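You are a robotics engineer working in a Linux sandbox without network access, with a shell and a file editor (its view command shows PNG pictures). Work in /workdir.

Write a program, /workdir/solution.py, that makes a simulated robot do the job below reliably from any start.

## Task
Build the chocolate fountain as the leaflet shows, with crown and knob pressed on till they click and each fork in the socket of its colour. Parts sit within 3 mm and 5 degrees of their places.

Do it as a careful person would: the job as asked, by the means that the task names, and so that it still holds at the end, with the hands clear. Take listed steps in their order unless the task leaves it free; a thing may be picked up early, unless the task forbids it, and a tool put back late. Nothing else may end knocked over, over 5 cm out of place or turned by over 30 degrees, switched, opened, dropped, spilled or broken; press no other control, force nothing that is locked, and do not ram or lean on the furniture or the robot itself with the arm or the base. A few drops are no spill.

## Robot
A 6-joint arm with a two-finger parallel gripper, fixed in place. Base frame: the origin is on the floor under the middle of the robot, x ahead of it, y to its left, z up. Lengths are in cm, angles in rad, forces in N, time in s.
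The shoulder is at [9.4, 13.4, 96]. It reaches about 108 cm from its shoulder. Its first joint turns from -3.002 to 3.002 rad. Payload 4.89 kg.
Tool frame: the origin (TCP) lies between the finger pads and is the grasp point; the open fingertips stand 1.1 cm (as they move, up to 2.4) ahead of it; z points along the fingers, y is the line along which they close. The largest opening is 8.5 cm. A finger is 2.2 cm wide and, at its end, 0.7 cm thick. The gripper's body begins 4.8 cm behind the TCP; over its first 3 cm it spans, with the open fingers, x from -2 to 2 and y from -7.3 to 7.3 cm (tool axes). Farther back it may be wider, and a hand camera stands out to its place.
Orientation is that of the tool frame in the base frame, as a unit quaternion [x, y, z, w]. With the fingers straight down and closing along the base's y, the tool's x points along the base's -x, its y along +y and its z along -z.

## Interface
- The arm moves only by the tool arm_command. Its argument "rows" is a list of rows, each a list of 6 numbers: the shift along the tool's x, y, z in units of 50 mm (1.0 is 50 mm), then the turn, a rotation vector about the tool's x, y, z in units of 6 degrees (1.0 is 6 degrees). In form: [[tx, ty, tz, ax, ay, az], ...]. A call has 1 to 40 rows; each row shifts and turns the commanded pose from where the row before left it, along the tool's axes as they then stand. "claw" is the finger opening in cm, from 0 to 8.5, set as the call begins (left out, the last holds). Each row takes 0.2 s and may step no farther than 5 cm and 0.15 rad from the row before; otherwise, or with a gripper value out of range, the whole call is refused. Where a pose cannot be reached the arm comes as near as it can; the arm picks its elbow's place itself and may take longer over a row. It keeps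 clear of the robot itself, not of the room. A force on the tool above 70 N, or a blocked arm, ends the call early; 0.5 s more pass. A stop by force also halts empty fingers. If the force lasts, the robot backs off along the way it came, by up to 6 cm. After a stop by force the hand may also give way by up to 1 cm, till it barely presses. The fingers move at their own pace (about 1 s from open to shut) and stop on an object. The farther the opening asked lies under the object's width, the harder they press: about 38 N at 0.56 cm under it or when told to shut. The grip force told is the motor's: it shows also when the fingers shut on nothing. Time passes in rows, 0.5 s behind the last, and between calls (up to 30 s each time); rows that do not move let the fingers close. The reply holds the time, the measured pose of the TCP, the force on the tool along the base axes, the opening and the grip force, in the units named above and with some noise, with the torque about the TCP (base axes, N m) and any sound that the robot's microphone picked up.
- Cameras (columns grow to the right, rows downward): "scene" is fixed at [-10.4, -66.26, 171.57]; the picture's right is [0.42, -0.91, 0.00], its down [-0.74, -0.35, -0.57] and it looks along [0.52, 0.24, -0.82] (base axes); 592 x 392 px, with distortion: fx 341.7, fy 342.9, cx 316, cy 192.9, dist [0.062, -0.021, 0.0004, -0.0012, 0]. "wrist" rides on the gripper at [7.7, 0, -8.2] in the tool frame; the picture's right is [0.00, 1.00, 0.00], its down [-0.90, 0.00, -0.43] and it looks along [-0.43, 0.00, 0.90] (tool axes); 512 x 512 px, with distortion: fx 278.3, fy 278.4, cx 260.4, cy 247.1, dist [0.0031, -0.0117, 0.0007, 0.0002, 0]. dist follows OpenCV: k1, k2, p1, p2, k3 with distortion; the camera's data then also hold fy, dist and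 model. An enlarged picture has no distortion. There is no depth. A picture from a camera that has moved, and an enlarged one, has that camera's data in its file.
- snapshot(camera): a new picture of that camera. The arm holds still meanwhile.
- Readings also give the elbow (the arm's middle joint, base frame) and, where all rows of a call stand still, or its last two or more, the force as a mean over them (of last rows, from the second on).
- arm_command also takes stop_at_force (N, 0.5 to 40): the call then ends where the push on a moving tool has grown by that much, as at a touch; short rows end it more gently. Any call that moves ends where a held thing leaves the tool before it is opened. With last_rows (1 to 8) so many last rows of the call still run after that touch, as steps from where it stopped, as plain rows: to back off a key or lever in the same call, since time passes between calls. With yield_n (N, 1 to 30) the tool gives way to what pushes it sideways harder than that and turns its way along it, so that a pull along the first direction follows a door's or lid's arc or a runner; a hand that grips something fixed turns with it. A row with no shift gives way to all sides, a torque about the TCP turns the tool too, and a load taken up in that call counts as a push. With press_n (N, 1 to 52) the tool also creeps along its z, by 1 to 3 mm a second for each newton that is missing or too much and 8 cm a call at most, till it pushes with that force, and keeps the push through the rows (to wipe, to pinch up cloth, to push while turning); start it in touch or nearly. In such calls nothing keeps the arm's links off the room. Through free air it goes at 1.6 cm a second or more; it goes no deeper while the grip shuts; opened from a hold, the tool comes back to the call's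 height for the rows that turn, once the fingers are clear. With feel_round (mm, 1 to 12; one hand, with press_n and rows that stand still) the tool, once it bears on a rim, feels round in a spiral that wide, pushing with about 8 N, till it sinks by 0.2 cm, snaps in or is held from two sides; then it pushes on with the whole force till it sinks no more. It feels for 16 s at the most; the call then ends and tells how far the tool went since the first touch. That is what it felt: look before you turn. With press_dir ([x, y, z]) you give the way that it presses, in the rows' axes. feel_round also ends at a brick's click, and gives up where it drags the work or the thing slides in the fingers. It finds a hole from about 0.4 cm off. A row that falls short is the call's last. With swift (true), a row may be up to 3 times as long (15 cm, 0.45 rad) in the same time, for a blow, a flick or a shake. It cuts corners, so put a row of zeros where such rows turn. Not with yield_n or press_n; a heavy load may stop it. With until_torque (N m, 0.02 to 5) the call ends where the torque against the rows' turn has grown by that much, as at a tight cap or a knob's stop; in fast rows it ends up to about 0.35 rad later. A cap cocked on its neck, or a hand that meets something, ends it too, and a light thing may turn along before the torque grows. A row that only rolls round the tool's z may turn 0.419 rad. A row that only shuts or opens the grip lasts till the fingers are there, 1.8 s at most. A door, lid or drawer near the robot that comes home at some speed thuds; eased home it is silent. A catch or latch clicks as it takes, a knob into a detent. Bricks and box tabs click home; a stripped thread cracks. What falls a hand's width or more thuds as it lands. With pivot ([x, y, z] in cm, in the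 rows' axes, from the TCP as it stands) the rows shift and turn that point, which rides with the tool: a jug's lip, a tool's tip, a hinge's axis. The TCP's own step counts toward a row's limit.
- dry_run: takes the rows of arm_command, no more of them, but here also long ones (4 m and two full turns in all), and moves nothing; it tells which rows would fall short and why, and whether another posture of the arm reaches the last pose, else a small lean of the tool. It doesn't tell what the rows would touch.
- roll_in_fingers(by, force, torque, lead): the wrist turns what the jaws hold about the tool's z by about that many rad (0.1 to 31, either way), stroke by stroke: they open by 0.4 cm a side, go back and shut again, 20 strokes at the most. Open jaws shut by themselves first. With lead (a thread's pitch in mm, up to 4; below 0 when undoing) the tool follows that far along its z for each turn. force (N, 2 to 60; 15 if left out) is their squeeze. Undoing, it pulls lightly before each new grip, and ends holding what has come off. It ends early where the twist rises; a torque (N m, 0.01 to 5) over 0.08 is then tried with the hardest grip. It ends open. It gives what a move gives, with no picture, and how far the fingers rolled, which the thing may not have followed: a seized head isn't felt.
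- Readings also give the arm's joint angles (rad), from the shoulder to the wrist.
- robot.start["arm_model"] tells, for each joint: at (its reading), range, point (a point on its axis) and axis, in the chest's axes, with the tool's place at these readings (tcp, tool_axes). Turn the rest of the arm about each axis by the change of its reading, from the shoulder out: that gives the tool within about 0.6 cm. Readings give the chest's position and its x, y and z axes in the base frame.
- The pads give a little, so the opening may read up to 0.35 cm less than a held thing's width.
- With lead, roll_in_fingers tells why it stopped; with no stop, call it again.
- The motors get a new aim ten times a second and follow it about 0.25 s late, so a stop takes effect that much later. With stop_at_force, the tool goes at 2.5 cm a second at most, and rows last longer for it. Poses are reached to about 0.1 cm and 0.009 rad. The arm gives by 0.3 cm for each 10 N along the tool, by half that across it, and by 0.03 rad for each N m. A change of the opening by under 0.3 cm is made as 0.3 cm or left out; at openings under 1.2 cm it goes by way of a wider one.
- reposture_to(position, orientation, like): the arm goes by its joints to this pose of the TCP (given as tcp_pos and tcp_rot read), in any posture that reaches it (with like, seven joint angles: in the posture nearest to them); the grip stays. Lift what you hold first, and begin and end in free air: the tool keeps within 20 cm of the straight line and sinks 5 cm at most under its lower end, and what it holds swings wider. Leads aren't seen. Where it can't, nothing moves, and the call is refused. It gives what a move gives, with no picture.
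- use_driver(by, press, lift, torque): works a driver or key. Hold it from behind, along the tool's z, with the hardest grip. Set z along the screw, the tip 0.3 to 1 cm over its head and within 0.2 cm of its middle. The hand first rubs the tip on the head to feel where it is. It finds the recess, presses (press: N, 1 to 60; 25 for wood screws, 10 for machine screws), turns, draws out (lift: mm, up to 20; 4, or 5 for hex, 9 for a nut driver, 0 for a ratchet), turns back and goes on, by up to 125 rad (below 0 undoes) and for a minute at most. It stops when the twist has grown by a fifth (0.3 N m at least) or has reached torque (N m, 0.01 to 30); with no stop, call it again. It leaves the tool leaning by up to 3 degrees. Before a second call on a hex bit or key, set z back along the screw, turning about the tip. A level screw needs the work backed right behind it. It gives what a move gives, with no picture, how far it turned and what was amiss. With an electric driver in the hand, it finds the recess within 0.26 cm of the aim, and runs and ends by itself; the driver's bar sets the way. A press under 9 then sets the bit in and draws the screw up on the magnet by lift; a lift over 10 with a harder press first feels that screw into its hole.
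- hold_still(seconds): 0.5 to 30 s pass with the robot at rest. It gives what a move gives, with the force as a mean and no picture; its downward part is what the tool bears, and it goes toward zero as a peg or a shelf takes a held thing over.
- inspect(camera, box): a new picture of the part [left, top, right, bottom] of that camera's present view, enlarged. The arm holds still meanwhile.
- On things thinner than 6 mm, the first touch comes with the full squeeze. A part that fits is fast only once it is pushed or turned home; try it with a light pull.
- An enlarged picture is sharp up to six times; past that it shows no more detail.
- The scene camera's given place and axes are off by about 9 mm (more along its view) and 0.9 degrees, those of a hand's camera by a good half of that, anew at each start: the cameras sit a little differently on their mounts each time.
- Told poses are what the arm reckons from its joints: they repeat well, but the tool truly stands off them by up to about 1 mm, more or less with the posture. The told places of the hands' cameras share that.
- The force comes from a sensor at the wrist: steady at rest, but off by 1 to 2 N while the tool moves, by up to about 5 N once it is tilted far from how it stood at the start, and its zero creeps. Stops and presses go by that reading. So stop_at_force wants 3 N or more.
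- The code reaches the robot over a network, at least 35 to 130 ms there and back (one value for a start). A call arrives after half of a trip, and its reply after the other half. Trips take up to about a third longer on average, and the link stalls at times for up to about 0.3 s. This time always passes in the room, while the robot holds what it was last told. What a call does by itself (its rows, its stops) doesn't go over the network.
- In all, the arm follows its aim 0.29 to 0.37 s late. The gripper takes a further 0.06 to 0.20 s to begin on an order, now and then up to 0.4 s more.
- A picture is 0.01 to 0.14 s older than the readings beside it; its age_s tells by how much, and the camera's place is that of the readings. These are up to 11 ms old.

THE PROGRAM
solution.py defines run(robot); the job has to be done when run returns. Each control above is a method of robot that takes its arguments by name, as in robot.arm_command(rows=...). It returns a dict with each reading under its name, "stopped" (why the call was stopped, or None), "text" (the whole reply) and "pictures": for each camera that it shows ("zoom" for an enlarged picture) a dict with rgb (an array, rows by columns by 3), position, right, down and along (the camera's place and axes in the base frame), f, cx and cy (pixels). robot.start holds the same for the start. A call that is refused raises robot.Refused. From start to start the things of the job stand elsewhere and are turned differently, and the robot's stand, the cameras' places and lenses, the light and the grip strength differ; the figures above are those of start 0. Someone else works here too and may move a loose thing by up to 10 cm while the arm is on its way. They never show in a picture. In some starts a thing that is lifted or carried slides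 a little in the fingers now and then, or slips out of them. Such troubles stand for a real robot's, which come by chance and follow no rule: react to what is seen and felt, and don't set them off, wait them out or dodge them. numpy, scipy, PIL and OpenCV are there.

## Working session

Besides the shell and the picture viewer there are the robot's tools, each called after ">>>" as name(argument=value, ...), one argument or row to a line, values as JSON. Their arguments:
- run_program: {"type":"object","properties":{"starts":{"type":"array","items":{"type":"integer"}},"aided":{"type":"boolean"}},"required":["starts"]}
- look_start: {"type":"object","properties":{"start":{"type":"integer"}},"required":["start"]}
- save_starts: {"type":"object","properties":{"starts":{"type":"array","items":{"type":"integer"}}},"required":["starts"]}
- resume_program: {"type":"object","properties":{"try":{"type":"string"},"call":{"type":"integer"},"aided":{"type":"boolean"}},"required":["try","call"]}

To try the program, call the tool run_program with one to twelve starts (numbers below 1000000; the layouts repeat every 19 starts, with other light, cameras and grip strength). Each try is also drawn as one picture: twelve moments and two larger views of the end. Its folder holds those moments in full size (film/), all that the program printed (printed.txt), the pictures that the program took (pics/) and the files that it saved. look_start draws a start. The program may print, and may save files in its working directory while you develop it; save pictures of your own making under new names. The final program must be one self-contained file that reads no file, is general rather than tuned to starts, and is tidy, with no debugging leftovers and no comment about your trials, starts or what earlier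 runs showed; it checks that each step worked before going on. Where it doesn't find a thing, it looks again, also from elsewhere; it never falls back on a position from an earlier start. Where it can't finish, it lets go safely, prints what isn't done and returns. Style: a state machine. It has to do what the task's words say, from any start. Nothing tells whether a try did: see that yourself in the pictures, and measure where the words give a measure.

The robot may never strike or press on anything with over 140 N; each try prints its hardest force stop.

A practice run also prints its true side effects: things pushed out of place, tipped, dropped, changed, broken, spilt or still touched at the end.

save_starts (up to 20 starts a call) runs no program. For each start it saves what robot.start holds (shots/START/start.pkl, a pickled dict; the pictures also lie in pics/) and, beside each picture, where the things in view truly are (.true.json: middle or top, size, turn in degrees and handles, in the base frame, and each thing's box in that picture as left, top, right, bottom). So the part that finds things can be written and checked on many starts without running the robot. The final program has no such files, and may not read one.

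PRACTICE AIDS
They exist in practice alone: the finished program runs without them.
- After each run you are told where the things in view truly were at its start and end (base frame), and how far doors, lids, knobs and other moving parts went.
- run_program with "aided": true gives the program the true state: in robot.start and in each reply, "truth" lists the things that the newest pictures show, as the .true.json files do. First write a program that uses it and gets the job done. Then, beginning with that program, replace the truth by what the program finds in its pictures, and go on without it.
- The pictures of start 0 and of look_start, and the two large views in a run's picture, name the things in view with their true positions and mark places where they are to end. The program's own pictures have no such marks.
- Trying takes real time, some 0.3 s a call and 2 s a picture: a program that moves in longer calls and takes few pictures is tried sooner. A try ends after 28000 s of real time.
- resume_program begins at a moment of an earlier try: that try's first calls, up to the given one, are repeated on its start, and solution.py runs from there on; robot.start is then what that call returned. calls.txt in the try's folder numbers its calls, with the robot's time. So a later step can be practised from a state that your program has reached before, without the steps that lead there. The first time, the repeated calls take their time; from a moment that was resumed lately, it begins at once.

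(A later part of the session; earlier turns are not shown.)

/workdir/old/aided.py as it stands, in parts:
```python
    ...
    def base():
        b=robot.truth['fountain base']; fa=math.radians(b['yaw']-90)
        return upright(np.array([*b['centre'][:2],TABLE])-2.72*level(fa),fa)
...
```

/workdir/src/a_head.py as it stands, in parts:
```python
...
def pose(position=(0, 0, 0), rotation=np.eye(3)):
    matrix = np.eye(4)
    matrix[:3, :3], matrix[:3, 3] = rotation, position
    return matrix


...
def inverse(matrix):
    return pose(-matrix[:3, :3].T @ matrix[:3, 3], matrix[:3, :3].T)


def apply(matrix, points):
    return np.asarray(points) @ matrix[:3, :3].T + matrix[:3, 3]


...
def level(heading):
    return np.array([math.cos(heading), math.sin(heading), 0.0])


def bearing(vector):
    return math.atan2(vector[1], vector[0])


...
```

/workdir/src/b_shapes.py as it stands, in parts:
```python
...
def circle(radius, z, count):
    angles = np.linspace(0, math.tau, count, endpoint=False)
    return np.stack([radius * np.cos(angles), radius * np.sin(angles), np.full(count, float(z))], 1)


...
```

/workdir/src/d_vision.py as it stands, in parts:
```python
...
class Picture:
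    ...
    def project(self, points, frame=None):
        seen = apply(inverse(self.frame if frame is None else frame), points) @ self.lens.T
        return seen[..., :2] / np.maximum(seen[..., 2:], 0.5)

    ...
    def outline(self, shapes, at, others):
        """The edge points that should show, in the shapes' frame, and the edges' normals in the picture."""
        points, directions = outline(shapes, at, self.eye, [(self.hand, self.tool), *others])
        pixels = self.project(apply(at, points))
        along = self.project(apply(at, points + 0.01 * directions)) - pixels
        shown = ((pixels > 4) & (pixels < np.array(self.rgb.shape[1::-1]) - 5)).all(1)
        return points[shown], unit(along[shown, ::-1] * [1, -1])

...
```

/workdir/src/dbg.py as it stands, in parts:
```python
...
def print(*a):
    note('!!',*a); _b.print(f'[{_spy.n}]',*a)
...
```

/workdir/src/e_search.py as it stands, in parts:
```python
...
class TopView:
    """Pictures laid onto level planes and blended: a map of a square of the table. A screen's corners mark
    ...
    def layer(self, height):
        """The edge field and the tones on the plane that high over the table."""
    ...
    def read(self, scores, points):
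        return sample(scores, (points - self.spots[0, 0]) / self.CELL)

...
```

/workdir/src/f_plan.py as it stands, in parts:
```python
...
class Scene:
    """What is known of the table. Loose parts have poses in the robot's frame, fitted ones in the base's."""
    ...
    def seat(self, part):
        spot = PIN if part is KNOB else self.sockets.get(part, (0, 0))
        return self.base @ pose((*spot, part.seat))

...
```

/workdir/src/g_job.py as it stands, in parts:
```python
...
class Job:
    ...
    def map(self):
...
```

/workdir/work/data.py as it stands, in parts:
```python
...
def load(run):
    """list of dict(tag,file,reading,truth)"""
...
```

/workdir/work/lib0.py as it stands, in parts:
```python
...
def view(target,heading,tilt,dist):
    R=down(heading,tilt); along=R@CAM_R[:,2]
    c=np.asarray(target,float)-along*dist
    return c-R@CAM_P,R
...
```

```bash
cd /workdir && cat src/g_job.py src/dbg.py
```

```text
# ---------------------------------------------------------------- the job

class State(Enum):
    SURVEY = auto()     # picture the whole table
    CALIBRATE = auto()  # find the base, and correct the camera's mount on it
    MAP = auto()        # find the loose parts
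    CHOOSE = auto()     # pick the leaflet's next step
    APPROACH = auto()   # look at the part from close by
    GRASP = auto()
    CARRY = auto()
    ALIGN = auto()      # measure the part in the fingers, and the base under it
    FIT = auto()
    PRESS = auto()
    VERIFY = auto()
    RECOVER = auto()    # get clear after a trouble
    SEARCH = auto()     # look round for a part that isn't where it should be
    PUT_BACK = auto()
    INSPECT = auto()    # look over the finished fountain
    PARK = auto()
    DONE = auto()


class Job:
    MOST_TROUBLES = 12  # for each part
    MOST_SURVEYS = 3    # in a row that miss what is needed
    SEEN = 0.55         # the least support of a match that is believed

    def __init__(self, robot):
        self.robot, self.arm, self.scene = robot, Arm(robot), Scene()
        self.camera = Camera(robot, self.arm)
        self.pictures, self.vain_surveys = [], 0
        self.part = self.plan = None
        self.held = None  # the part's pose in the tool frame while the fingers have it
        self.clicked, self.troubles, self.refits = set(), Counter(), 0

    def run(self):
        state = State.SURVEY
        while state is not State.DONE:
            try:
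                state = getattr(self, state.name.lower())()
            except (Trouble, self.robot.Refused) as trouble:
                print(f"{self.part.name if self.part else 'table'}, {state.name.lower()}: {trouble}")
                self.troubles[self.part] += 1
                beyond_help = state is State.PARK or self.troubles[self.part] > self.MOST_TROUBLES + 3
                state = State.DONE if beyond_help else State.RECOVER
        missing = [part.name for part in LEAFLET_ORDER if part not in self.scene.fitted]
        print(f"Not done: {', '.join(missing)}." if missing else "The fountain is built.")

    # ------------------------------------------------------------ helpers

    def carried_balls(self, opening, held):
        balls = hand_balls(opening)
        return balls if held is None else np.vstack([balls, carry_balls(held[None], self.part.balls)[0]])

    def room(self):
        if self.scene.base is None:
            return Room([(*WORKPLACE[0], WORKPLACE[1], TABLE + 27)], [])
        return self.scene.room(None if self.held is None else self.part)

    def route_to(self, goal):
        opening = self.arm.opening if self.held is None else self.part.width
        return self.room().route(self.arm.aim, goal, self.carried_balls(opening, self.held))

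    def go(self, goal):
        path = self.route_to(goal)
        if path is None:
            raise Trouble("there is no clear way for the arm")
        self.arm.travel(path)

    def look_round(self, tools, take):
        """A picture from each of the poses that the arm can get to."""
        if self.arm.opening < OPEN - 0.1:
            self.arm.set_fingers(OPEN)
        pictures = []
        for tool in tools:
            path = self.route_to(tool)
            if path is not None and self.arm.reaches(path):
                self.arm.travel(path)
                pictures.append(take())
        if not pictures:
            raise Trouble("there is no place to look from")
        return pictures

    def look_at_part(self, reach):
        """Measures the loose part from where the hand is; returns how far it lies from where it was believed to."""
        part, believed = self.part, self.scene.loose[self.part]
        picture = self.camera.close(part.hull(believed), reach + 0.5)
        match = fit_resting([picture], part, believed, reach, self.scene.bodies(part))
        if match.support < self.SEEN:
            raise Trouble("it is not where it was seen")
        self.scene.put(part, face_window(picture, match.at) if part is COLUMN else match.at)
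        return distance(part.middle(match.at), part.middle(believed))

    def grasp_pose(self):
        return self.scene.loose[self.part] @ inverse(self.plan.held)

    def over(self, seat, held, margin):
        """The tool's pose that holds the part that far over where it begins to slide on."""
        return shifted(seat, UP * (self.part.entry + margin)) @ inverse(held)

    def make_plan(self):
        """Chooses the cheapest grasp with which the robot can run the whole way to the seat."""
        part, room = self.part, self.scene.room(self.part)
        for self.plan in plans(room, part, self.scene.loose[part], self.scene.seat(part))[:12]:
            grasp, held, seat = self.grasp_pose(), self.plan.held, self.plan.seat
            there = self.route_to(shifted(grasp, UP * self.plan.lead_in))
            onwards = room.route(shifted(grasp, UP * 3), self.over(seat, held, 3), self.carried_balls(part.width, held))
            if there and onwards and self.arm.reaches([*there, grasp, *onwards, seat @ inverse(held)]):
                return
        raise Trouble("there is no way to take it")

    def check_grip(self):
        if self.arm.width < 0.12:
            raise Trouble("the fingers are empty")

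    def lift_clear(self):
        """Goes straight up till the hand and its load are free of everything, as far as the arm reaches."""
        room, balls = self.room(), self.carried_balls(self.arm.width, self.held)
        tools = [shifted(self.arm.aim, UP * height) for height in np.arange(3.0, 21.0)]
        tools = [tool for tool, reach in zip(tools, solve_arm(tools)[0]) if reach > -0.05]
        if tools:
            free = room.arm_gaps(tools, balls).min(1) > 0.5
            self.arm.travel(straight(self.arm.aim, tools[free.argmax()], 1.2))

    def lower(self, goal):
        """Feels the held part down to the tool's goal, circling where it meets a rim; returns whether it got there."""
        arm, overshoot = self.arm, 0.0 if self.part.let_go else 0.3
        for _ in range(3):
            below = pose((*arm.aim[:2, 3], goal[2, 3] - overshoot), goal[:3, :3])
            if not arm.feel(below, 5, 0.25) or arm.tool[2, 3] < goal[2, 3] + 0.3:
                return True
            arm.feel_round()
            self.check_grip()
            if arm.tool[2, 3] < goal[2, 3] + 0.35:
                return True
        return False

    def release(self):
        self.held = None
        self.arm.set_fingers(min(OPEN, max(self.part.opening, self.arm.width + 1)))
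        self.arm.rise(self.part.height - self.part.grip + 2)

    def fit_seated(self, pictures, part, at):
        ranges = {5: span(math.pi, 0.2)} if part is AUGER else {2: [0.0]}
        slack = [0.1, 0.1, 0.2, 0.04, 0.04, float(part is AUGER)]
        return locate(pictures, part.shapes, at, at, ranges, slack, self.scene.bodies(part), tries=2)

    def is_seated(self, part, match):
        off = distance(part.middle(match.at), part.middle(self.scene.seat(part)))
        return match.support >= self.SEEN and off < 0.45 and slant(match.at) < 0.08

    def note_fitted(self):
        self.scene.loose.pop(self.part, None)
        self.scene.fitted[self.part] = inverse(self.scene.base) @ self.scene.seat(self.part)
        return State.CHOOSE

    # ------------------------------------------------------------ states

    def survey(self):
        if self.vain_surveys >= self.MOST_SURVEYS:
            print(f"The {self.part.name if self.part else 'base'} is nowhere to be seen.")
            return State.PARK
        self.pictures = self.look_round(survey_poses(self.vain_surveys), self.camera.wide)
        self.vain_surveys += 1
        return State.MAP if self.scene.sockets else State.CALIBRATE

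    def calibrate(self):
        scene = self.scene
        sightings = [(picture, spot_base(picture)) for picture in self.pictures]
        sightings = [(picture, match) for picture, match in sightings if match.support > 0.62 and match.points > 500]
        if not sightings:
            return State.SURVEY
        best = max((match for _, match in sightings), key=lambda match: match.support * match.points).at
        scene.base = upright((*best[:2, 3], TABLE), bearing(best[:3, 0]))
        scene.survey_furniture(self.pictures)
        rim = apply(scene.base, circle(11, 0, 12) + BASE_MIDDLE)
        pictures = self.look_round(viewpoints(scene.room(), rim.mean(0), 34, 4), lambda: self.camera.close(rim, 2))
        close = [(picture, sight_base(picture, scene.base, 2.4)) for picture in pictures]
        close = [(picture, match) for picture, match in close if match.support > 0.65]
        if len(close) < 2:
            return State.SURVEY
        scene.base = calibrate(self.camera, sightings + close, scene.base)
        scene.sockets = match_sockets([picture for picture, _ in close], scene.base)
        scene.survey_furniture(self.pictures)
        return State.MAP

    def map(self):
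        view = self.scene.top_view(self.pictures, *WORKPLACE)
        for part in SEARCH_ORDER:
            if part not in self.scene.fitted:
                match = self.scene.find(view, part)
                if match.support >= self.SEEN - 0.05:
                    self.scene.put(part, match.at)
        return State.CHOOSE

    def choose(self):
        to_do = [part for part in LEAFLET_ORDER if part not in self.scene.fitted]
        if not to_do:
            return State.INSPECT
        self.part = to_do[0]
        unseen = [part for part in to_do if part not in self.scene.loose]
        # A tall part that has not been seen could be knocked over.
        if self.part in unseen or {AUGER, COLUMN} & set(unseen):
            return State.SURVEY
        self.vain_surveys = 0
        return State.APPROACH

    def approach(self):
        self.make_plan()
        hovers = [shifted(self.grasp_pose(), UP * (self.plan.lead_in + height)) for height in (5, 3, 1)]
        hover = next(tool for tool in hovers if solve_arm([tool])[0][0] > 0)
        self.go(hover)
        self.arm.set_fingers(max(self.part.opening, 6.0))
        self.look_at_part(1.0)
        return State.GRASP

    def grasp(self):
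        arm, part = self.arm, self.part
        arm.set_fingers(part.opening)
        self.make_plan()
        self.go(shifted(self.grasp_pose(), UP * self.plan.lead_in))
        if self.look_at_part(0.6) > 0.3:
            raise Trouble("it is moving")
        goal = self.grasp_pose()
        arm.settle(shifted(goal, UP * self.plan.lead_in))
        if arm.feel(goal, 5, 0.5) and arm.tool[2, 3] > goal[2, 3] + 0.3:
            raise Trouble("the fingers meet something on their way down")
        arm.set_fingers(0)
        if not max(part.width - 0.5, 0.12) < arm.width < part.width + 0.4:
            raise Trouble("the fingers have not closed on it")
        self.held, self.refits = inverse(arm.tool) @ self.scene.loose[part], 0
        if not part.grip_radius:
            self.held[1, 3] -= apply(self.held, UP * part.grip)[1]
        return State.CARRY

    def carry(self):
        self.lift_clear()
        self.go(self.over(self.plan.seat, self.held, 3))
        return State.ALIGN

    def align(self):
        arm, part, scene = self.arm, self.part, self.scene
        self.check_grip()
        self.follow_base()
        for _ in range(3):
            expected = arm.tool @ self.held
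            picture = self.camera.close(part.hull(expected), 1.0 + 0.15 * part.height)
            match = fit_held(picture, part, expected, ())
            if match.support < self.SEEN:
                raise Trouble("it can't be made out in the fingers")
            self.held = inverse(arm.tool) @ match.at
            self.choose_turn()
            goal = self.over(self.plan.seat, self.held, 0.8)
            if distance(match.at[:3, 3], expected[:3, 3]) < 0.5 and slant(match.at) < 0.03:
                break
            self.go(shifted(goal, UP))
        self.go(shifted(goal, UP * 0.5))
        arm.settle(goal)
        return State.FIT

    def follow_base(self):
        """Checks that the base still stands where it did, and corrects its pose if it has been moved."""
        scene, picture = self.scene, self.camera.wide()
        others = [*scene.bodies(self.part)[1:], (self.part.shapes, self.arm.tool @ self.held)]
        slack, seat = [0.3, 0.3, 0, 0, 0, 0.03], scene.seat(self.part)
        match = refine([picture], BASE, scene.base, scene.base, slack, others)
        if match.support < 0.45 and match.points > 150:
            ranges = {0: span(10, 0.25), 1: span(10, 0.25), 5: span(0.4, 0.04)}
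            match = locate([picture], BASE, scene.base, scene.base, ranges, slack, others)
        change = match.at @ inverse(scene.base)
        if match.support > 0.6 and match.points > 150 and distance((change @ seat)[:3, 3], seat[:3, 3]) > 0.25:
            scene.base, self.plan.seat = match.at, change @ self.plan.seat

    def choose_turn(self):
        """Keeps the planned turn of the seat if the hand still gets there, else takes the next best."""
        part, room, planned = self.part, self.room(), self.plan.seat
        seats = [seat for _, seat in seat_turns(room, part, self.scene.seat(part), self.held)]
        seats.sort(key=lambda seat: not np.allclose(seat, planned, atol=0.01))
        for seat in seats[:8]:
            path = self.route_to(self.over(seat, self.held, 1.5))
            if path and self.arm.reaches([*path, seat @ inverse(self.held)]):
                self.plan.seat = seat
                return
        raise Trouble("the hand can't get to the seat with it")

    def fit(self):
        self.arm.sounds.clear()
        goal = shifted(self.plan.seat, UP * self.part.let_go) @ inverse(self.held)
        if not self.lower(goal):
            raise Trouble("it does not go down onto its seat")
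        self.check_grip()
        self.scene.loose[self.part] = self.plan.seat
        self.release()
        return State.PRESS if self.part.press_width else State.VERIFY

    def press(self):
        arm, part = self.arm, self.part
        top = apply(self.scene.seat(part), UP * part.height)
        rotations = [attitude(heading, tilt) for tilt in (0, 0.15) for heading in HEADINGS]
        tools = [pose(top - rotation[:, 2] * tip_reach(part.press_width), rotation) for rotation in rotations]
        costs = self.scene.room(part).crowding(tools, part.press_width, 3) + 200 * np.array([1 + tool[2, 2] for tool in tools])
        tool = tools[np.argmin(costs + np.abs(solve_arm(tools)[1][:, 5] - solve_arm([arm.aim])[1][0, 5]))]
        arm.set_fingers(part.press_width)
        self.go(shifted(tool, UP * 2))
        arm.settle(shifted(tool, UP * 1.2))
        for force in (6, 12, 18, 26, 34):
            if "snap" not in arm.sounds:
                arm.feel(shifted(tool, -UP * 1.2), force, 0.06)
        arm.travel(straight(arm.aim, shifted(tool, UP * 4), 1.5))
        if "snap" not in arm.sounds:
            raise Trouble("it has not clicked")
        self.clicked.add(part)
        arm.set_fingers(part.opening)
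        return State.VERIFY

    def verify(self):
        part, seat = self.part, self.scene.seat(self.part)
        self.arm.wait(1.0)
        if not self.is_seated(part, self.fit_seated([self.camera.close(part.hull(seat), 1.0)], part, seat)):
            raise Trouble("it is not seen on its seat")
        return self.note_fitted()

    def recover(self):
        arm, give_up = self.arm, self.troubles[self.part] >= self.MOST_TROUBLES
        arm.wait(1.5)
        if self.held is not None and arm.width > 0.12:
            self.refits += 1
            return State.PUT_BACK if give_up or self.refits > 2 else State.CARRY
        self.held = None
        if self.part is None:
            return State.PARK if give_up else State.SURVEY
        if arm.opening < self.part.opening:
            arm.set_fingers(min(OPEN, max(self.part.opening, arm.width + 1)))
        self.lift_clear()
        return State.PARK if give_up else State.SEARCH

    def search(self):
        part, scene = self.part, self.scene
        # The part is under the hand if it has slipped, and near its last place if it has been moved.
        target = np.array([*self.arm.tool[:2, 3], TABLE + 2])
        scene.loose.pop(part, None)
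        self.arm.rise(0)
        pictures = self.look_round(viewpoints(scene.room(), target, 38, 3), self.camera.wide)
        seated = self.fit_seated(pictures, part, scene.seat(part))
        view = scene.top_view(pictures, target, 24)
        match = scene.find(view, part)
        if self.is_seated(part, seated) and seated.support > match.support:
            scene.loose[part] = seated.at
            return State.PRESS if part.press_width and part not in self.clicked else self.note_fitted()
        if match.support < self.SEEN:
            return State.SURVEY
        scene.put(part, match.at)
        return State.APPROACH

    def put_back(self):
        goal = self.scene.loose[self.part] @ inverse(self.held)
        self.lift_clear()
        self.go(shifted(goal, UP * 3.5))
        self.arm.settle(shifted(goal, UP * 2.5))
        self.lower(goal)
        self.release()
        return State.PARK if self.troubles[self.part] >= self.MOST_TROUBLES else State.SEARCH

    def inspect(self):
        scene = self.scene
        hull = np.vstack([part.hull(at) for part, at in scene.places().items()])
        tools = viewpoints(scene.room(), apply(scene.base, (4, 0, 10)), 36, 3)
        pictures = self.look_round(tools, lambda: self.camera.close(hull, 1))
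        for part in LEAFLET_ORDER:
            match = self.fit_seated(pictures, part, scene.seat(part))
            if match.points > 100 and not self.is_seated(part, match):
                print(f"The {part.name} is not seen on its seat.")
        return State.PARK

    def park(self):
        self.lift_clear()
        self.look_round(survey_poses(0)[1:2], lambda: None)
        return State.DONE


def run(robot):
    Job(robot).run()

# ---------------------------------------------------------------- development only
import pickle as _pickle, time as _time, traceback as _tb, builtins as _b
class _Spy:
    def __init__(s,robot):
        s._r=robot; s.start=robot.start; s.Refused=robot.Refused; s.log=[]; s.n=0; s.truth={t['name']:t for t in robot.start.get('truth',[])}; s.t=0; s.tag=''
    def __getattr__(s,name):
        def call(**k):
            s.n+=1; rep=getattr(s._r,name)(**k)
            s.truth.update({t['name']:t for t in rep.get('truth',[])}); s.t=rep.get('t',s.t)
            s.log.append(dict(n=s.n,call=name,tag=s.tag,args={a:b for a,b in k.items() if a!='rows'},rows=len(k.get('rows',[])),**{a:b for a,b in rep.items() if a not in('pictures',)}))
            if rep.get('stopped') and name!='dry_run': note('    stop',rep['stopped'][:60],np.array(rep['tcp_pos']),np.array(rep['wrist_force']),rep['width'],rep.get('heard',''))
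            elif rep.get('heard'): note('    heard',rep['heard'])
            if 'would fall short' in rep: note('    dry',rep['would fall short'][:120])
            return rep
        return call
_file=open('log.txt','w',buffering=1); _states=[]
def note(*a):
    _b.print(f'[{_spy.n} {_spy.t:.0f}s]',*[np.round(x,2).tolist() if isinstance(x,np.ndarray) else round(float(x),2) if isinstance(x,float) else x for x in a],file=_file)
def print(*a):
    note('!!',*a); _b.print(f'[{_spy.n}]',*a)
def _true(part):
    return next((t for n,t in _spy.truth.items() if n.replace('fountain ','').replace('dipping ','').replace('speed ','')==part.name),None)
def _err(part,at):
    t=_true(part)
    return '' if t is None or at is None else f"err {np.round(part.middle(at)-t['centre'],2).tolist()} tilt {t['tilt']}"
def _wrap_state(name):
    f=getattr(Job,name)
    def g(s):
        _spy.tag=name+' '+(s.part.name if s.part else ''); note(_spy.tag.upper(),'cpu',round(_time.process_time()))
        _states.append(dict(n=_spy.n,state=name,part=s.part and s.part.name,mount=s.camera.mount,base=s.scene.base,held=s.held,loose={p.name:a for p,a in s.scene.loose.items()},fitted=[p.name for p in s.scene.fitted],table=s.scene.table,half=s.scene.half_table,leaflet=s.scene.leaflet,stand=s.scene.auger_stand,aim=s.arm.aim,sockets={p.name:a for p,a in s.scene.sockets.items()}))
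        return f(s)
    setattr(Job,name,g)
for _s in State:
    if _s is not State.DONE: _wrap_state(_s.name.lower())
def _wrap(owner,name,say):
    f=owner[name] if isinstance(owner,dict) else getattr(owner,name)
    def g(*a,**k):
        r=f(*a,**k); say(r,*a,**k); return r
    owner.__setitem__(name,g) if isinstance(owner,dict) else setattr(owner,name,g)
def _m(label,part,m): note('  ',label,part.name,m.support,m.points,*((part.middle(m.at),round(math.degrees(slant(m.at)),1)) if m.at is not None else ()),_err(part,m.at))
_wrap(globals(),'fit_held',lambda r,p,part,e,*a,**k:(_m('held',part,r),note('     moved',part.middle(r.at)-part.middle(e))))
_wrap(globals(),'fit_resting',lambda r,ps,part,*a,**k:_m('look',part,r) if _spy.tag.split()[0] in('approach','grasp') else None)
_wrap(globals(),'search',lambda r,v,part,*a,**k:_m('search'+' fallen'*k['fallen'],part,r))
_wrap(Job,'fit_seated',lambda r,s,ps,part,at:(_m('seated',part,r),note('     off',part.middle(r.at)-part.middle(at))))
_wrap(Job,'make_plan',lambda r,s:note('   plan',s.plan.cost,'tilt',round(math.degrees(math.pi-slant(s.grasp_pose()))),'roll',solve_arm([s.grasp_pose(),s.plan.seat@inverse(s.plan.held)])[1][:,5],'spin',round(math.degrees(turn_between(s.scene.base,s.plan.seat)[2]))))
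_wrap(Job,'lower',lambda r,s,goal:note('   lowered',r,s.arm.tool[:3,3]-goal[:3,3],s.arm.width))
_wrap(Scene,'survey_furniture',lambda r,s,p:note('   table',s.table[:2,3],s.half_table,s.leaflet[:3,3],'base',s.base[:2,3],math.degrees(bearing(s.base[:3,0]))))
_wrap(globals(),'sight_base',lambda r,*a:note('   base',r.support,r.points))
_run=run
def run(robot):
    global _spy
    _spy=_Spy(robot)
    try: _run(_spy)
    except BaseException:
        _tb.print_exc(file=_file); raise
    finally:
        _pickle.dump(_spy.log,open('log.pkl','wb')); _pickle.dump(_states,open('states.pkl','wb')); note('cpu',_time.process_time())
```

```bash
cd /workdir && cat work/data.py | head -60; cat work/tile.py; cat runs/014_start20/pics/003_wrist.json; ls runs
```

```text
import pickle,glob,os,json,cv2,numpy as np
RUNS=['runs/009_start20']+[f'runs/010_start{s}' for s in (21,23,24,25,26,27,28)]+sorted(glob.glob('runs/012_start*'))
def load(run):
    """list of dict(tag,file,reading,truth)"""
    L=pickle.load(open(f'{run}/log.pkl','rb'))
    fs=sorted((f for f in glob.glob(f'{run}/pics/*.png') if not os.path.basename(f).startswith('000')),key=lambda f:int(os.path.basename(f).split('_')[0]))
    out=[];last=None;truth={}
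    for l in L:
        if 'tcp_pos' in l: last=l
        truth={**truth,**{t['name']:t for t in l.get('truth',[])}}
        if l['call'] in('snapshot','inspect'): out.append(dict(tag=l['tag'],n=l['n'],reading=last,truth=truth,args=l['args']))
    assert len(out)==len(fs),(run,len(out),len(fs))
    for o,f in zip(out,fs): o['file']=f
    return out
def picture(o):
    d=json.load(open(o['file'][:-4]+'.json')); d['rgb']=cv2.imread(o['file'])[...,::-1].copy(); return d
def show(run,tags,out='/tmp/t.png',cols=5,size=340,extra=[]):
    import subprocess
    D=load(run); fs=[o['file'] for t in tags for o in D if o['tag']==t]
    subprocess.run(['python3','work/tile.py',out,str(cols),str(size)]+fs+extra)
import sys,cv2,numpy as np
out,cols,size=sys.argv[1],int(sys.argv[2]),int(sys.argv[3])
ims=[]
for f in sys.argv[4:]:
    im=cv2.imread(f); h,w=im.shape[:2]; s=size/max(h,w)
    im=cv2.resize(im,(int(w*s),int(h*s)),interpolation=cv2.INTER_AREA)
    c=np.zeros((size,size,3),np.uint8); c[:im.shape[0],:im.shape[1]]=im
    cv2.putText(c,'/'.join(f.split('/')[-3:] if 'pics' in f else f.split('/')[-2:])[:-4],(3,14),0,0.42,(0,255,255),1)
    ims.append(c)
while len(ims)%cols: ims.append(ims[0]*0)
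cv2.imwrite(out,np.vstack([np.hstack(ims[i:i+cols]) for i in range(0,len(ims),cols)]))
{"position": [53.31, -12.66, 124.25], "right": [0.2582, 0.9661, -0.0021], "down": [0.9306, -0.2481, 0.2691], "along": [0.2594, -0.0714, -0.9631], "f": 278.3, "cx": 260.4, "cy": 247.1, "fy": 278.4, "dist": [0.0031, -0.0117, 0.0007, 0.0002, 0], "model": "radial", "age_s": 0.103}002_start1
003_start1
004_start1
005_start1
006_start1
007_start7
008_start1
009_start20
009_start29
010_start21
010_start22
010_start23
010_start24
010_start25
010_start26
010_start27
010_start28
010_start29
010_start30
011_start25
012_start22
012_start29
012_start30
012_start31
012_start32
012_start33
012_start34
012_start35
012_start36
012_start37
012_start38
012_start42
013_start25
014_start20
```

```bash
cd /workdir && cat > work/rig.py <<'EOF'
"""offline access to runs of the state machine"""
import pickle,glob,os,json,cv2,numpy as np,types,sys,math
from scipy.spatial.transform import Rotation
S=types.ModuleType('S'); sys.modules['S']=S
exec(compile(''.join(open(f'/workdir/src/{n}.py').read() for n in 'a_head b_shapes b_things c_arm d_vision e_search f_plan g_job'.split()),'S','exec'),S.__dict__)
def pic(f):
    d=json.load(open(f[:-4]+'.json')); d['rgb']=cv2.imread(f)[...,::-1].copy(); return d
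def tool(r): return S.pose(r['tcp_pos'],Rotation.from_quat(r['tcp_rot']).as_matrix())
class Run:
    def __init__(s,run):
        run=s.dir=run if '/' in run else 'runs/'+run
        s.L=pickle.load(open(f'{run}/log.pkl','rb')); s.states=pickle.load(open(f'{run}/states.pkl','rb'))
        fs=sorted((f for f in glob.glob(f'{run}/pics/*.png') if not os.path.basename(f).startswith('000')),key=lambda f:int(os.path.basename(f).split('_')[0]))
        s.shots=[];last=None;truth={}
        for l in s.L:
            if 'tcp_pos' in l: last=l
            truth={**truth,**{t['name']:t for t in l.get('truth',[])}}
            if l['call'] in('snapshot','inspect'): s.shots.append(dict(tag=l['tag'],n=l['n'],reading=last,truth=truth,args=l['args']))
        assert len(s.shots)==len(fs),(len(s.shots),len(fs))
        for o,f in zip(s.shots,fs): o['file']=f
        s.camera=types.SimpleNamespace(mount=s.states[-1]['mount'])
    def told(s): s.camera.mount=s.states[0]['mount']
    def picture(s,o):
        if isinstance(o,int): o=next(x for x in s.shots if x['n']==o)
        return S.Picture(s.camera,pic(o['file']),tool(o['reading']),o['reading']['width'])
    def tagged(s,tag): return [o for o in s.shots if o['tag'].startswith(tag)]
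    def state(s,n): return [x for x in s.states if x['n']<=n][-1]
    def scene(s,n):
        st=s.state(n); sc=S.Scene(); P={p.name:p for p in S.LEAFLET_ORDER}
        sc.base,sc.table,sc.half_table,sc.leaflet,sc.auger_stand=st['base'],st['table'],st['half'],st['leaflet'],st['stand']
        sc.sockets={P[k]:v for k,v in st['sockets'].items()}; sc.loose={P[k]:v for k,v in st['loose'].items()}
        sc.fitted={P[k]:S.inverse(sc.base)@sc.seat(P[k]) for k in st['fitted']}
        return sc
PART={p.name:p for p in S.LEAFLET_ORDER}
def draw(p,shapes,at,others=(),im=None,col=(255,0,255)):
    im=p.rgb.copy() if im is None else im
    pts,_=p.outline(shapes,at,others)
    for u,v in p.project(S.apply(at,pts)): cv2.circle(im,(int(round(u)),int(round(v))),1,col,-1)
    return im
def save(ims,out='/tmp/t.png',cols=4,size=400):
    o=[]
    for im in ims:
        h,w=im.shape[:2]; k=size/max(h,w); c=np.zeros((size,size,3),np.uint8); r=cv2.resize(im,(int(w*k),int(h*k)),interpolation=cv2.INTER_AREA); c[:r.shape[0],:r.shape[1]]=r if r.ndim==3 else r[...,None]; o.append(c)
    cols=min(cols,len(o))
    while len(o)%cols: o.append(o[0]*0)
    cv2.imwrite(out,np.vstack([np.hstack(o[i:i+cols]) for i in range(0,len(o),cols)])[...,::-1])
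def untone(t):
    g=t[...,2]-(t[...,0]+t[...,1])/3
    return np.clip(np.exp(np.dstack([g+t[...,0],g,g+t[...,1]]))-8,0,255).astype(np.uint8)
EOF
cat > /tmp/a.py <<'EOF'
import sys; sys.path.insert(0,'work')
from rig import *
r=Run('014_start20'); r.told()
ps=[r.picture(o) for o in r.tagged('survey')]
v=S.TopView(ps,*S.WORKPLACE); base=r.states[-1]['base']
tone=cv2.blur(v.layer(0.0)[1],(5,5))
wood=np.median(v.read(tone,S.apply(base,S.circle(14,0,60)+S.BASE_MIDDLE)[None])[0],axis=0); print(wood)
mask=np.uint8((tone[...,0]>wood[0]-0.07)&(tone[...,2]<wood[2]+0.45))
m2=cv2.morphologyEx(mask,cv2.MORPH_OPEN,np.ones((17,17)))
save([untone(v.layer(0.0)[1]),mask*255,m2*255],cols=3,size=500)
EOF
python3 /tmp/a.py
```

```text
[ 0.26301223 -0.30862516  4.4351683 ]
```

View /tmp/t.png

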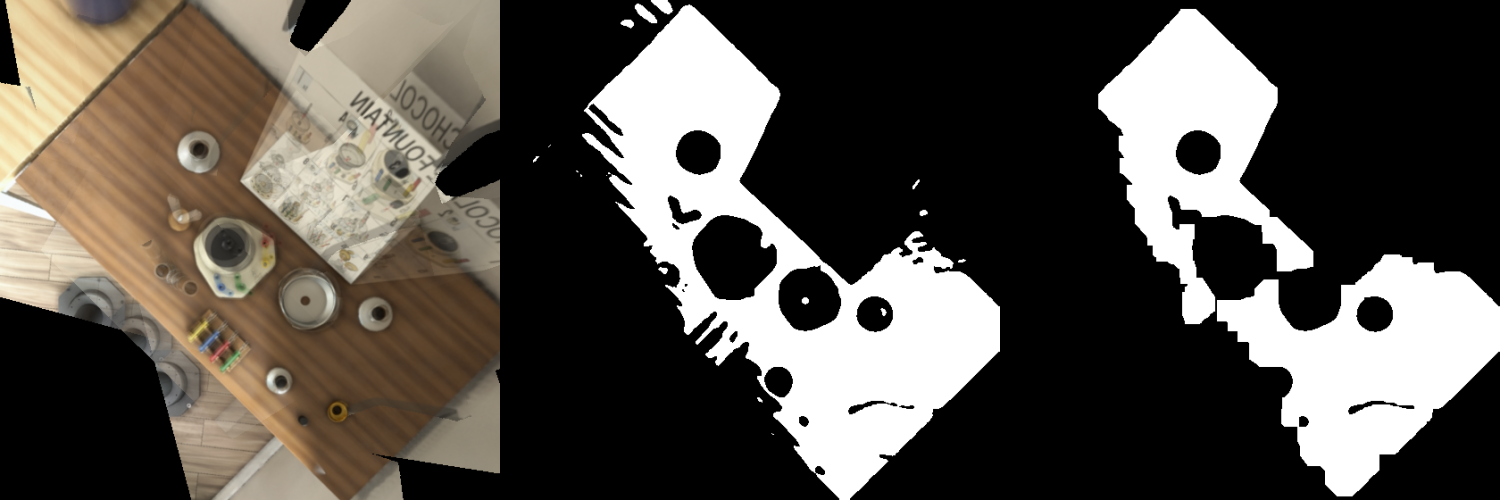

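```bash
cd /workdir && cat > /tmp/a.py <<'EOF'
import sys; sys.path.insert(0,'work')
from rig import *
import data
def ft(view,base,bright,k):
    tone=cv2.blur(view.layer(0.0)[1],(5,5))
    wood=np.median(view.read(tone,S.apply(base,S.circle(14,0,60)+S.BASE_MIDDLE)[None])[0],axis=0)
    mask=np.uint8((tone[...,0]>wood[0]-0.07)&(tone[...,2]<wood[2]+bright))
    mask=cv2.morphologyEx(mask,cv2.MORPH_OPEN,np.ones((k,k)))
    cs=cv2.findContours(mask,cv2.RETR_EXTERNAL,cv2.CHAIN_APPROX_SIMPLE)[0]
    big=max(map(cv2.contourArea,cs))
    c=np.vstack([c for c in cs if cv2.contourArea(c)>0.2*big])
    corners=cv2.boxPoints(cv2.minAreaRect(c))*view.CELL+view.spots[0,0,:2]
    middle=np.array([*corners.mean(0),74]); d,l=sorted([corners[1]-corners[0],corners[2]-corners[1]],key=np.linalg.norm)
    d*=np.sign(d@(middle-S.SHOULDER)[:2]); h=S.bearing(d); x,y=S.level(h),S.level(h+math.pi/2)
    D,L=np.linalg.norm([d,l],axis=1)/2
    return np.round([math.degrees(h),middle@x-D,middle@x+D,middle@y-L,middle@y+L]).astype(int).tolist(),mask
ims=[]
for run in data.RUNS:
    D=data.load(run); d0=json.load(open(run+'/pics/000_wrist.json'))
    mount=S.inverse(S.pose([55.24,1.43,106.89],Rotation.from_quat([0,1,0,0]).as_matrix()))
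    os_=[o for o in D if o['tag'].startswith('survey')]
    d=data.picture(os_[0]); cam=types.SimpleNamespace(mount=S.inverse(tool(os_[0]['reading']))@S.pose(d['position'],np.column_stack([d[a] for a in('right','down','along')])))
    ps=[S.Picture(cam,data.picture(o),tool(o['reading']),o['reading']['width']) for o in os_]
    v=S.TopView(ps,*S.WORKPLACE); base=np.load(run+'/base2.npy')
    if base.shape!=(4,4): print(base); break
    print(run[-7:],len(ps),[ft(v,base,b,k)[0] for b,k in((9,13),(0.45,13),(0.7,13))])
    ims.append(untone(v.layer(0.0)[1]))
save(ims,cols=5,size=300)
EOF
python3 /tmp/a.py
```

```text
start20 6 [[-46, 39, 109, -54, 77], [-46, 39, 109, -54, 77], [-46, 39, 109, -54, 77]]
start21 7 [[-46, 36, 107, -59, 82], [-46, 36, 107, -59, 82], [-46, 36, 107, -59, 82]]
start23 7 [[-45, 48, 118, -69, 62], [-45, 48, 118, -69, 62], [-45, 48, 118, -69, 62]]
start24 7 [[-45, 36, 107, -92, 77], [-45, 36, 107, -92, 77], [-45, 36, 107, -92, 77]]
start25 7 [[-45, 38, 107, -68, 62], [-45, 38, 107, -68, 62], [-45, 38, 107, -68, 62]]
start26 7 [[-45, 32, 103, -68, 72], [-45, 32, 103, -68, 72], [-45, 32, 103, -68, 72]]
start27 7 [[-45, 38, 108, -74, 67], [-45, 38, 108, -69, 67], [-45, 38, 108, -74, 67]]
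start28 7 [[-45, 44, 113, -66, 72], [-45, 44, 113, -66, 72], [-45, 44, 113, -66, 72]]
start22 6 [[-45, 48, 119, -67, 67], [-45, 48, 119, -67, 67], [-45, 48, 119, -67, 67]]
start29 6 [[-45, 47, 118, -59, 82], [-45, 47, 118, -59, 82], [-45, 47, 118, -59, 82]]
start30 6 [[-45, 48, 117, -69, 61], [-45, 48, 117, -69, 61], [-45, 48, 117, -69, 61]]
start31 6 [[-46, 52, 122, -63, 81], [-46, 52, 122, -63, 81], [-46, 52, 122, -63, 81]]
start32 6 [[-45, 43, 112, -93, 66], [-45, 43, 112, -93, 66], [-45, 43, 112, -93, 66]]
start33 6 [[-45, 38, 108, -61, 77], [-45, 39, 109, -61, 77], [-45, 38, 108, -61, 77]]
start34 6 [[-45, 43, 114, -65, 77], [-45, 43, 114, -65, 77], [-45, 43, 114, -65, 77]]
start35 6 [[-45, 48, 118, -59, 71], [-45, 48, 118, -59, 71], [-45, 48, 118, -59, 71]]
start36 6 [[-45, 48, 118, -67, 77], [-45, 48, 118, -67, 77], [-45, 48, 118, -67, 77]]
start37 6 [[-45, 36, 109, -67, 73], [-45, 36, 109, -67, 73], [-45, 36, 109, -67, 73]]
start38 6 [[-45, 43, 113, -59, 72], [-45, 43, 113, -59, 72], [-45, 43, 113, -59, 72]]
start42 6 [[-45, 48, 119, -70, 63], [-45, 48, 119, -70, 63], [-45, 48, 119, -70, 63]]
```

View /tmp/t.png

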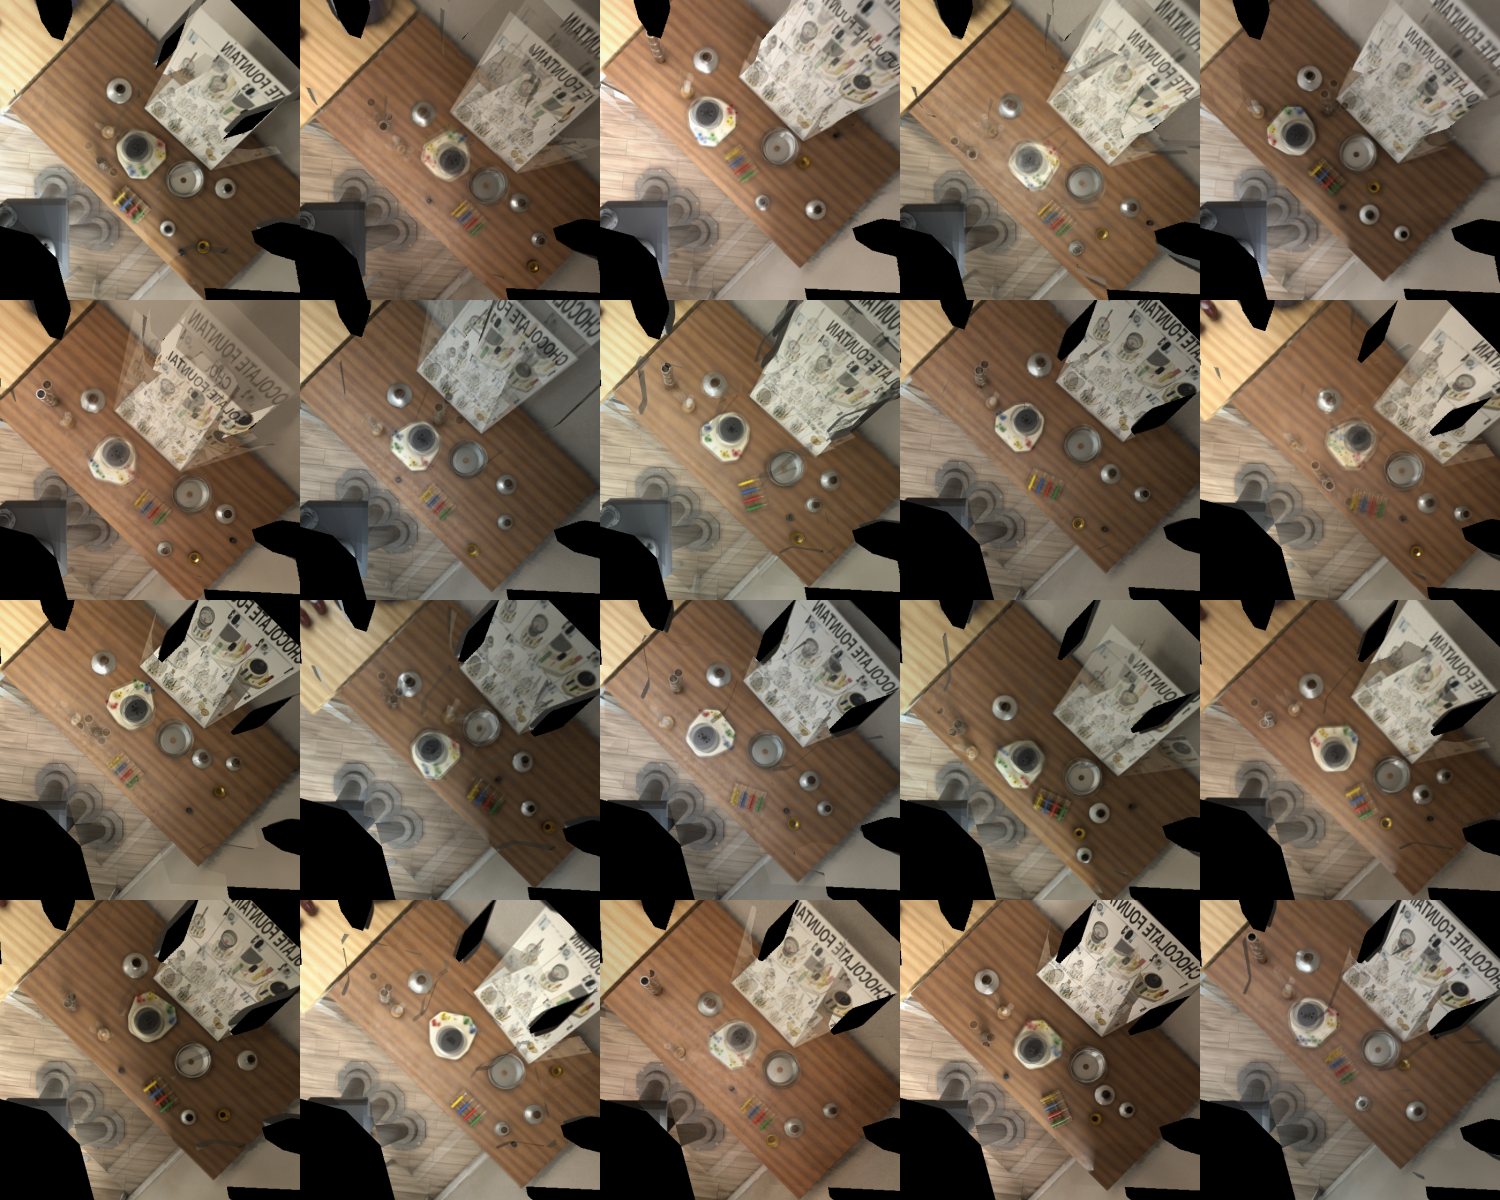

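```bash
cd /workdir && sed -i 's/((9,13),(0.45,13),(0.7,13))/((9,17),(9,25))/' /tmp/a.py && sed -i 's/ims.append(untone(v.layer(0.0)\[1\]))/ims.append(ft(v,base,9,17)[1]*255)/' /tmp/a.py && python3 /tmp/a.py
```

```text
start20 6 [[-46, 39, 109, -54, 77], [-46, 39, 109, -54, 77]]
start21 7 [[-46, 36, 107, -59, 82], [-46, 36, 107, -59, 82]]
start23 7 [[-45, 48, 118, -69, 62], [-45, 48, 118, -69, 62]]
start24 7 [[-45, 36, 107, -92, 77], [-45, 36, 107, -68, 77]]
start25 7 [[-45, 38, 107, -68, 62], [-45, 38, 107, -68, 62]]
start26 7 [[-45, 32, 103, -68, 72], [-45, 32, 103, -68, 72]]
start27 7 [[-45, 38, 108, -69, 67], [-45, 38, 108, -69, 67]]
start28 7 [[-45, 44, 113, -62, 72], [-45, 44, 113, -62, 72]]
start22 6 [[-45, 48, 119, -67, 67], [-45, 48, 118, -68, 66]]
start29 6 [[-45, 47, 118, -59, 82], [-45, 47, 118, -57, 82]]
start30 6 [[-45, 48, 117, -69, 61], [-45, 48, 117, -69, 61]]
start31 6 [[-46, 52, 122, -62, 81], [-46, 52, 122, -59, 81]]
start32 6 [[-45, 43, 112, -90, 66], [-45, 43, 112, -69, 66]]
start33 6 [[-45, 38, 108, -56, 77], [-45, 38, 108, -56, 77]]
start34 6 [[-45, 43, 114, -65, 77], [-45, 43, 113, -64, 77]]
start35 6 [[-45, 48, 118, -59, 71], [-45, 48, 118, -59, 71]]
start36 6 [[-45, 48, 118, -67, 77], [-45, 48, 118, -67, 77]]
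start37 6 [[-45, 36, 109, -67, 73], [-45, 36, 109, -67, 73]]
start38 6 [[-45, 43, 113, -59, 72], [-45, 43, 113, -59, 72]]
start42 6 [[-45, 48, 119, -69, 63], [-45, 48, 119, -68, 63]]
```

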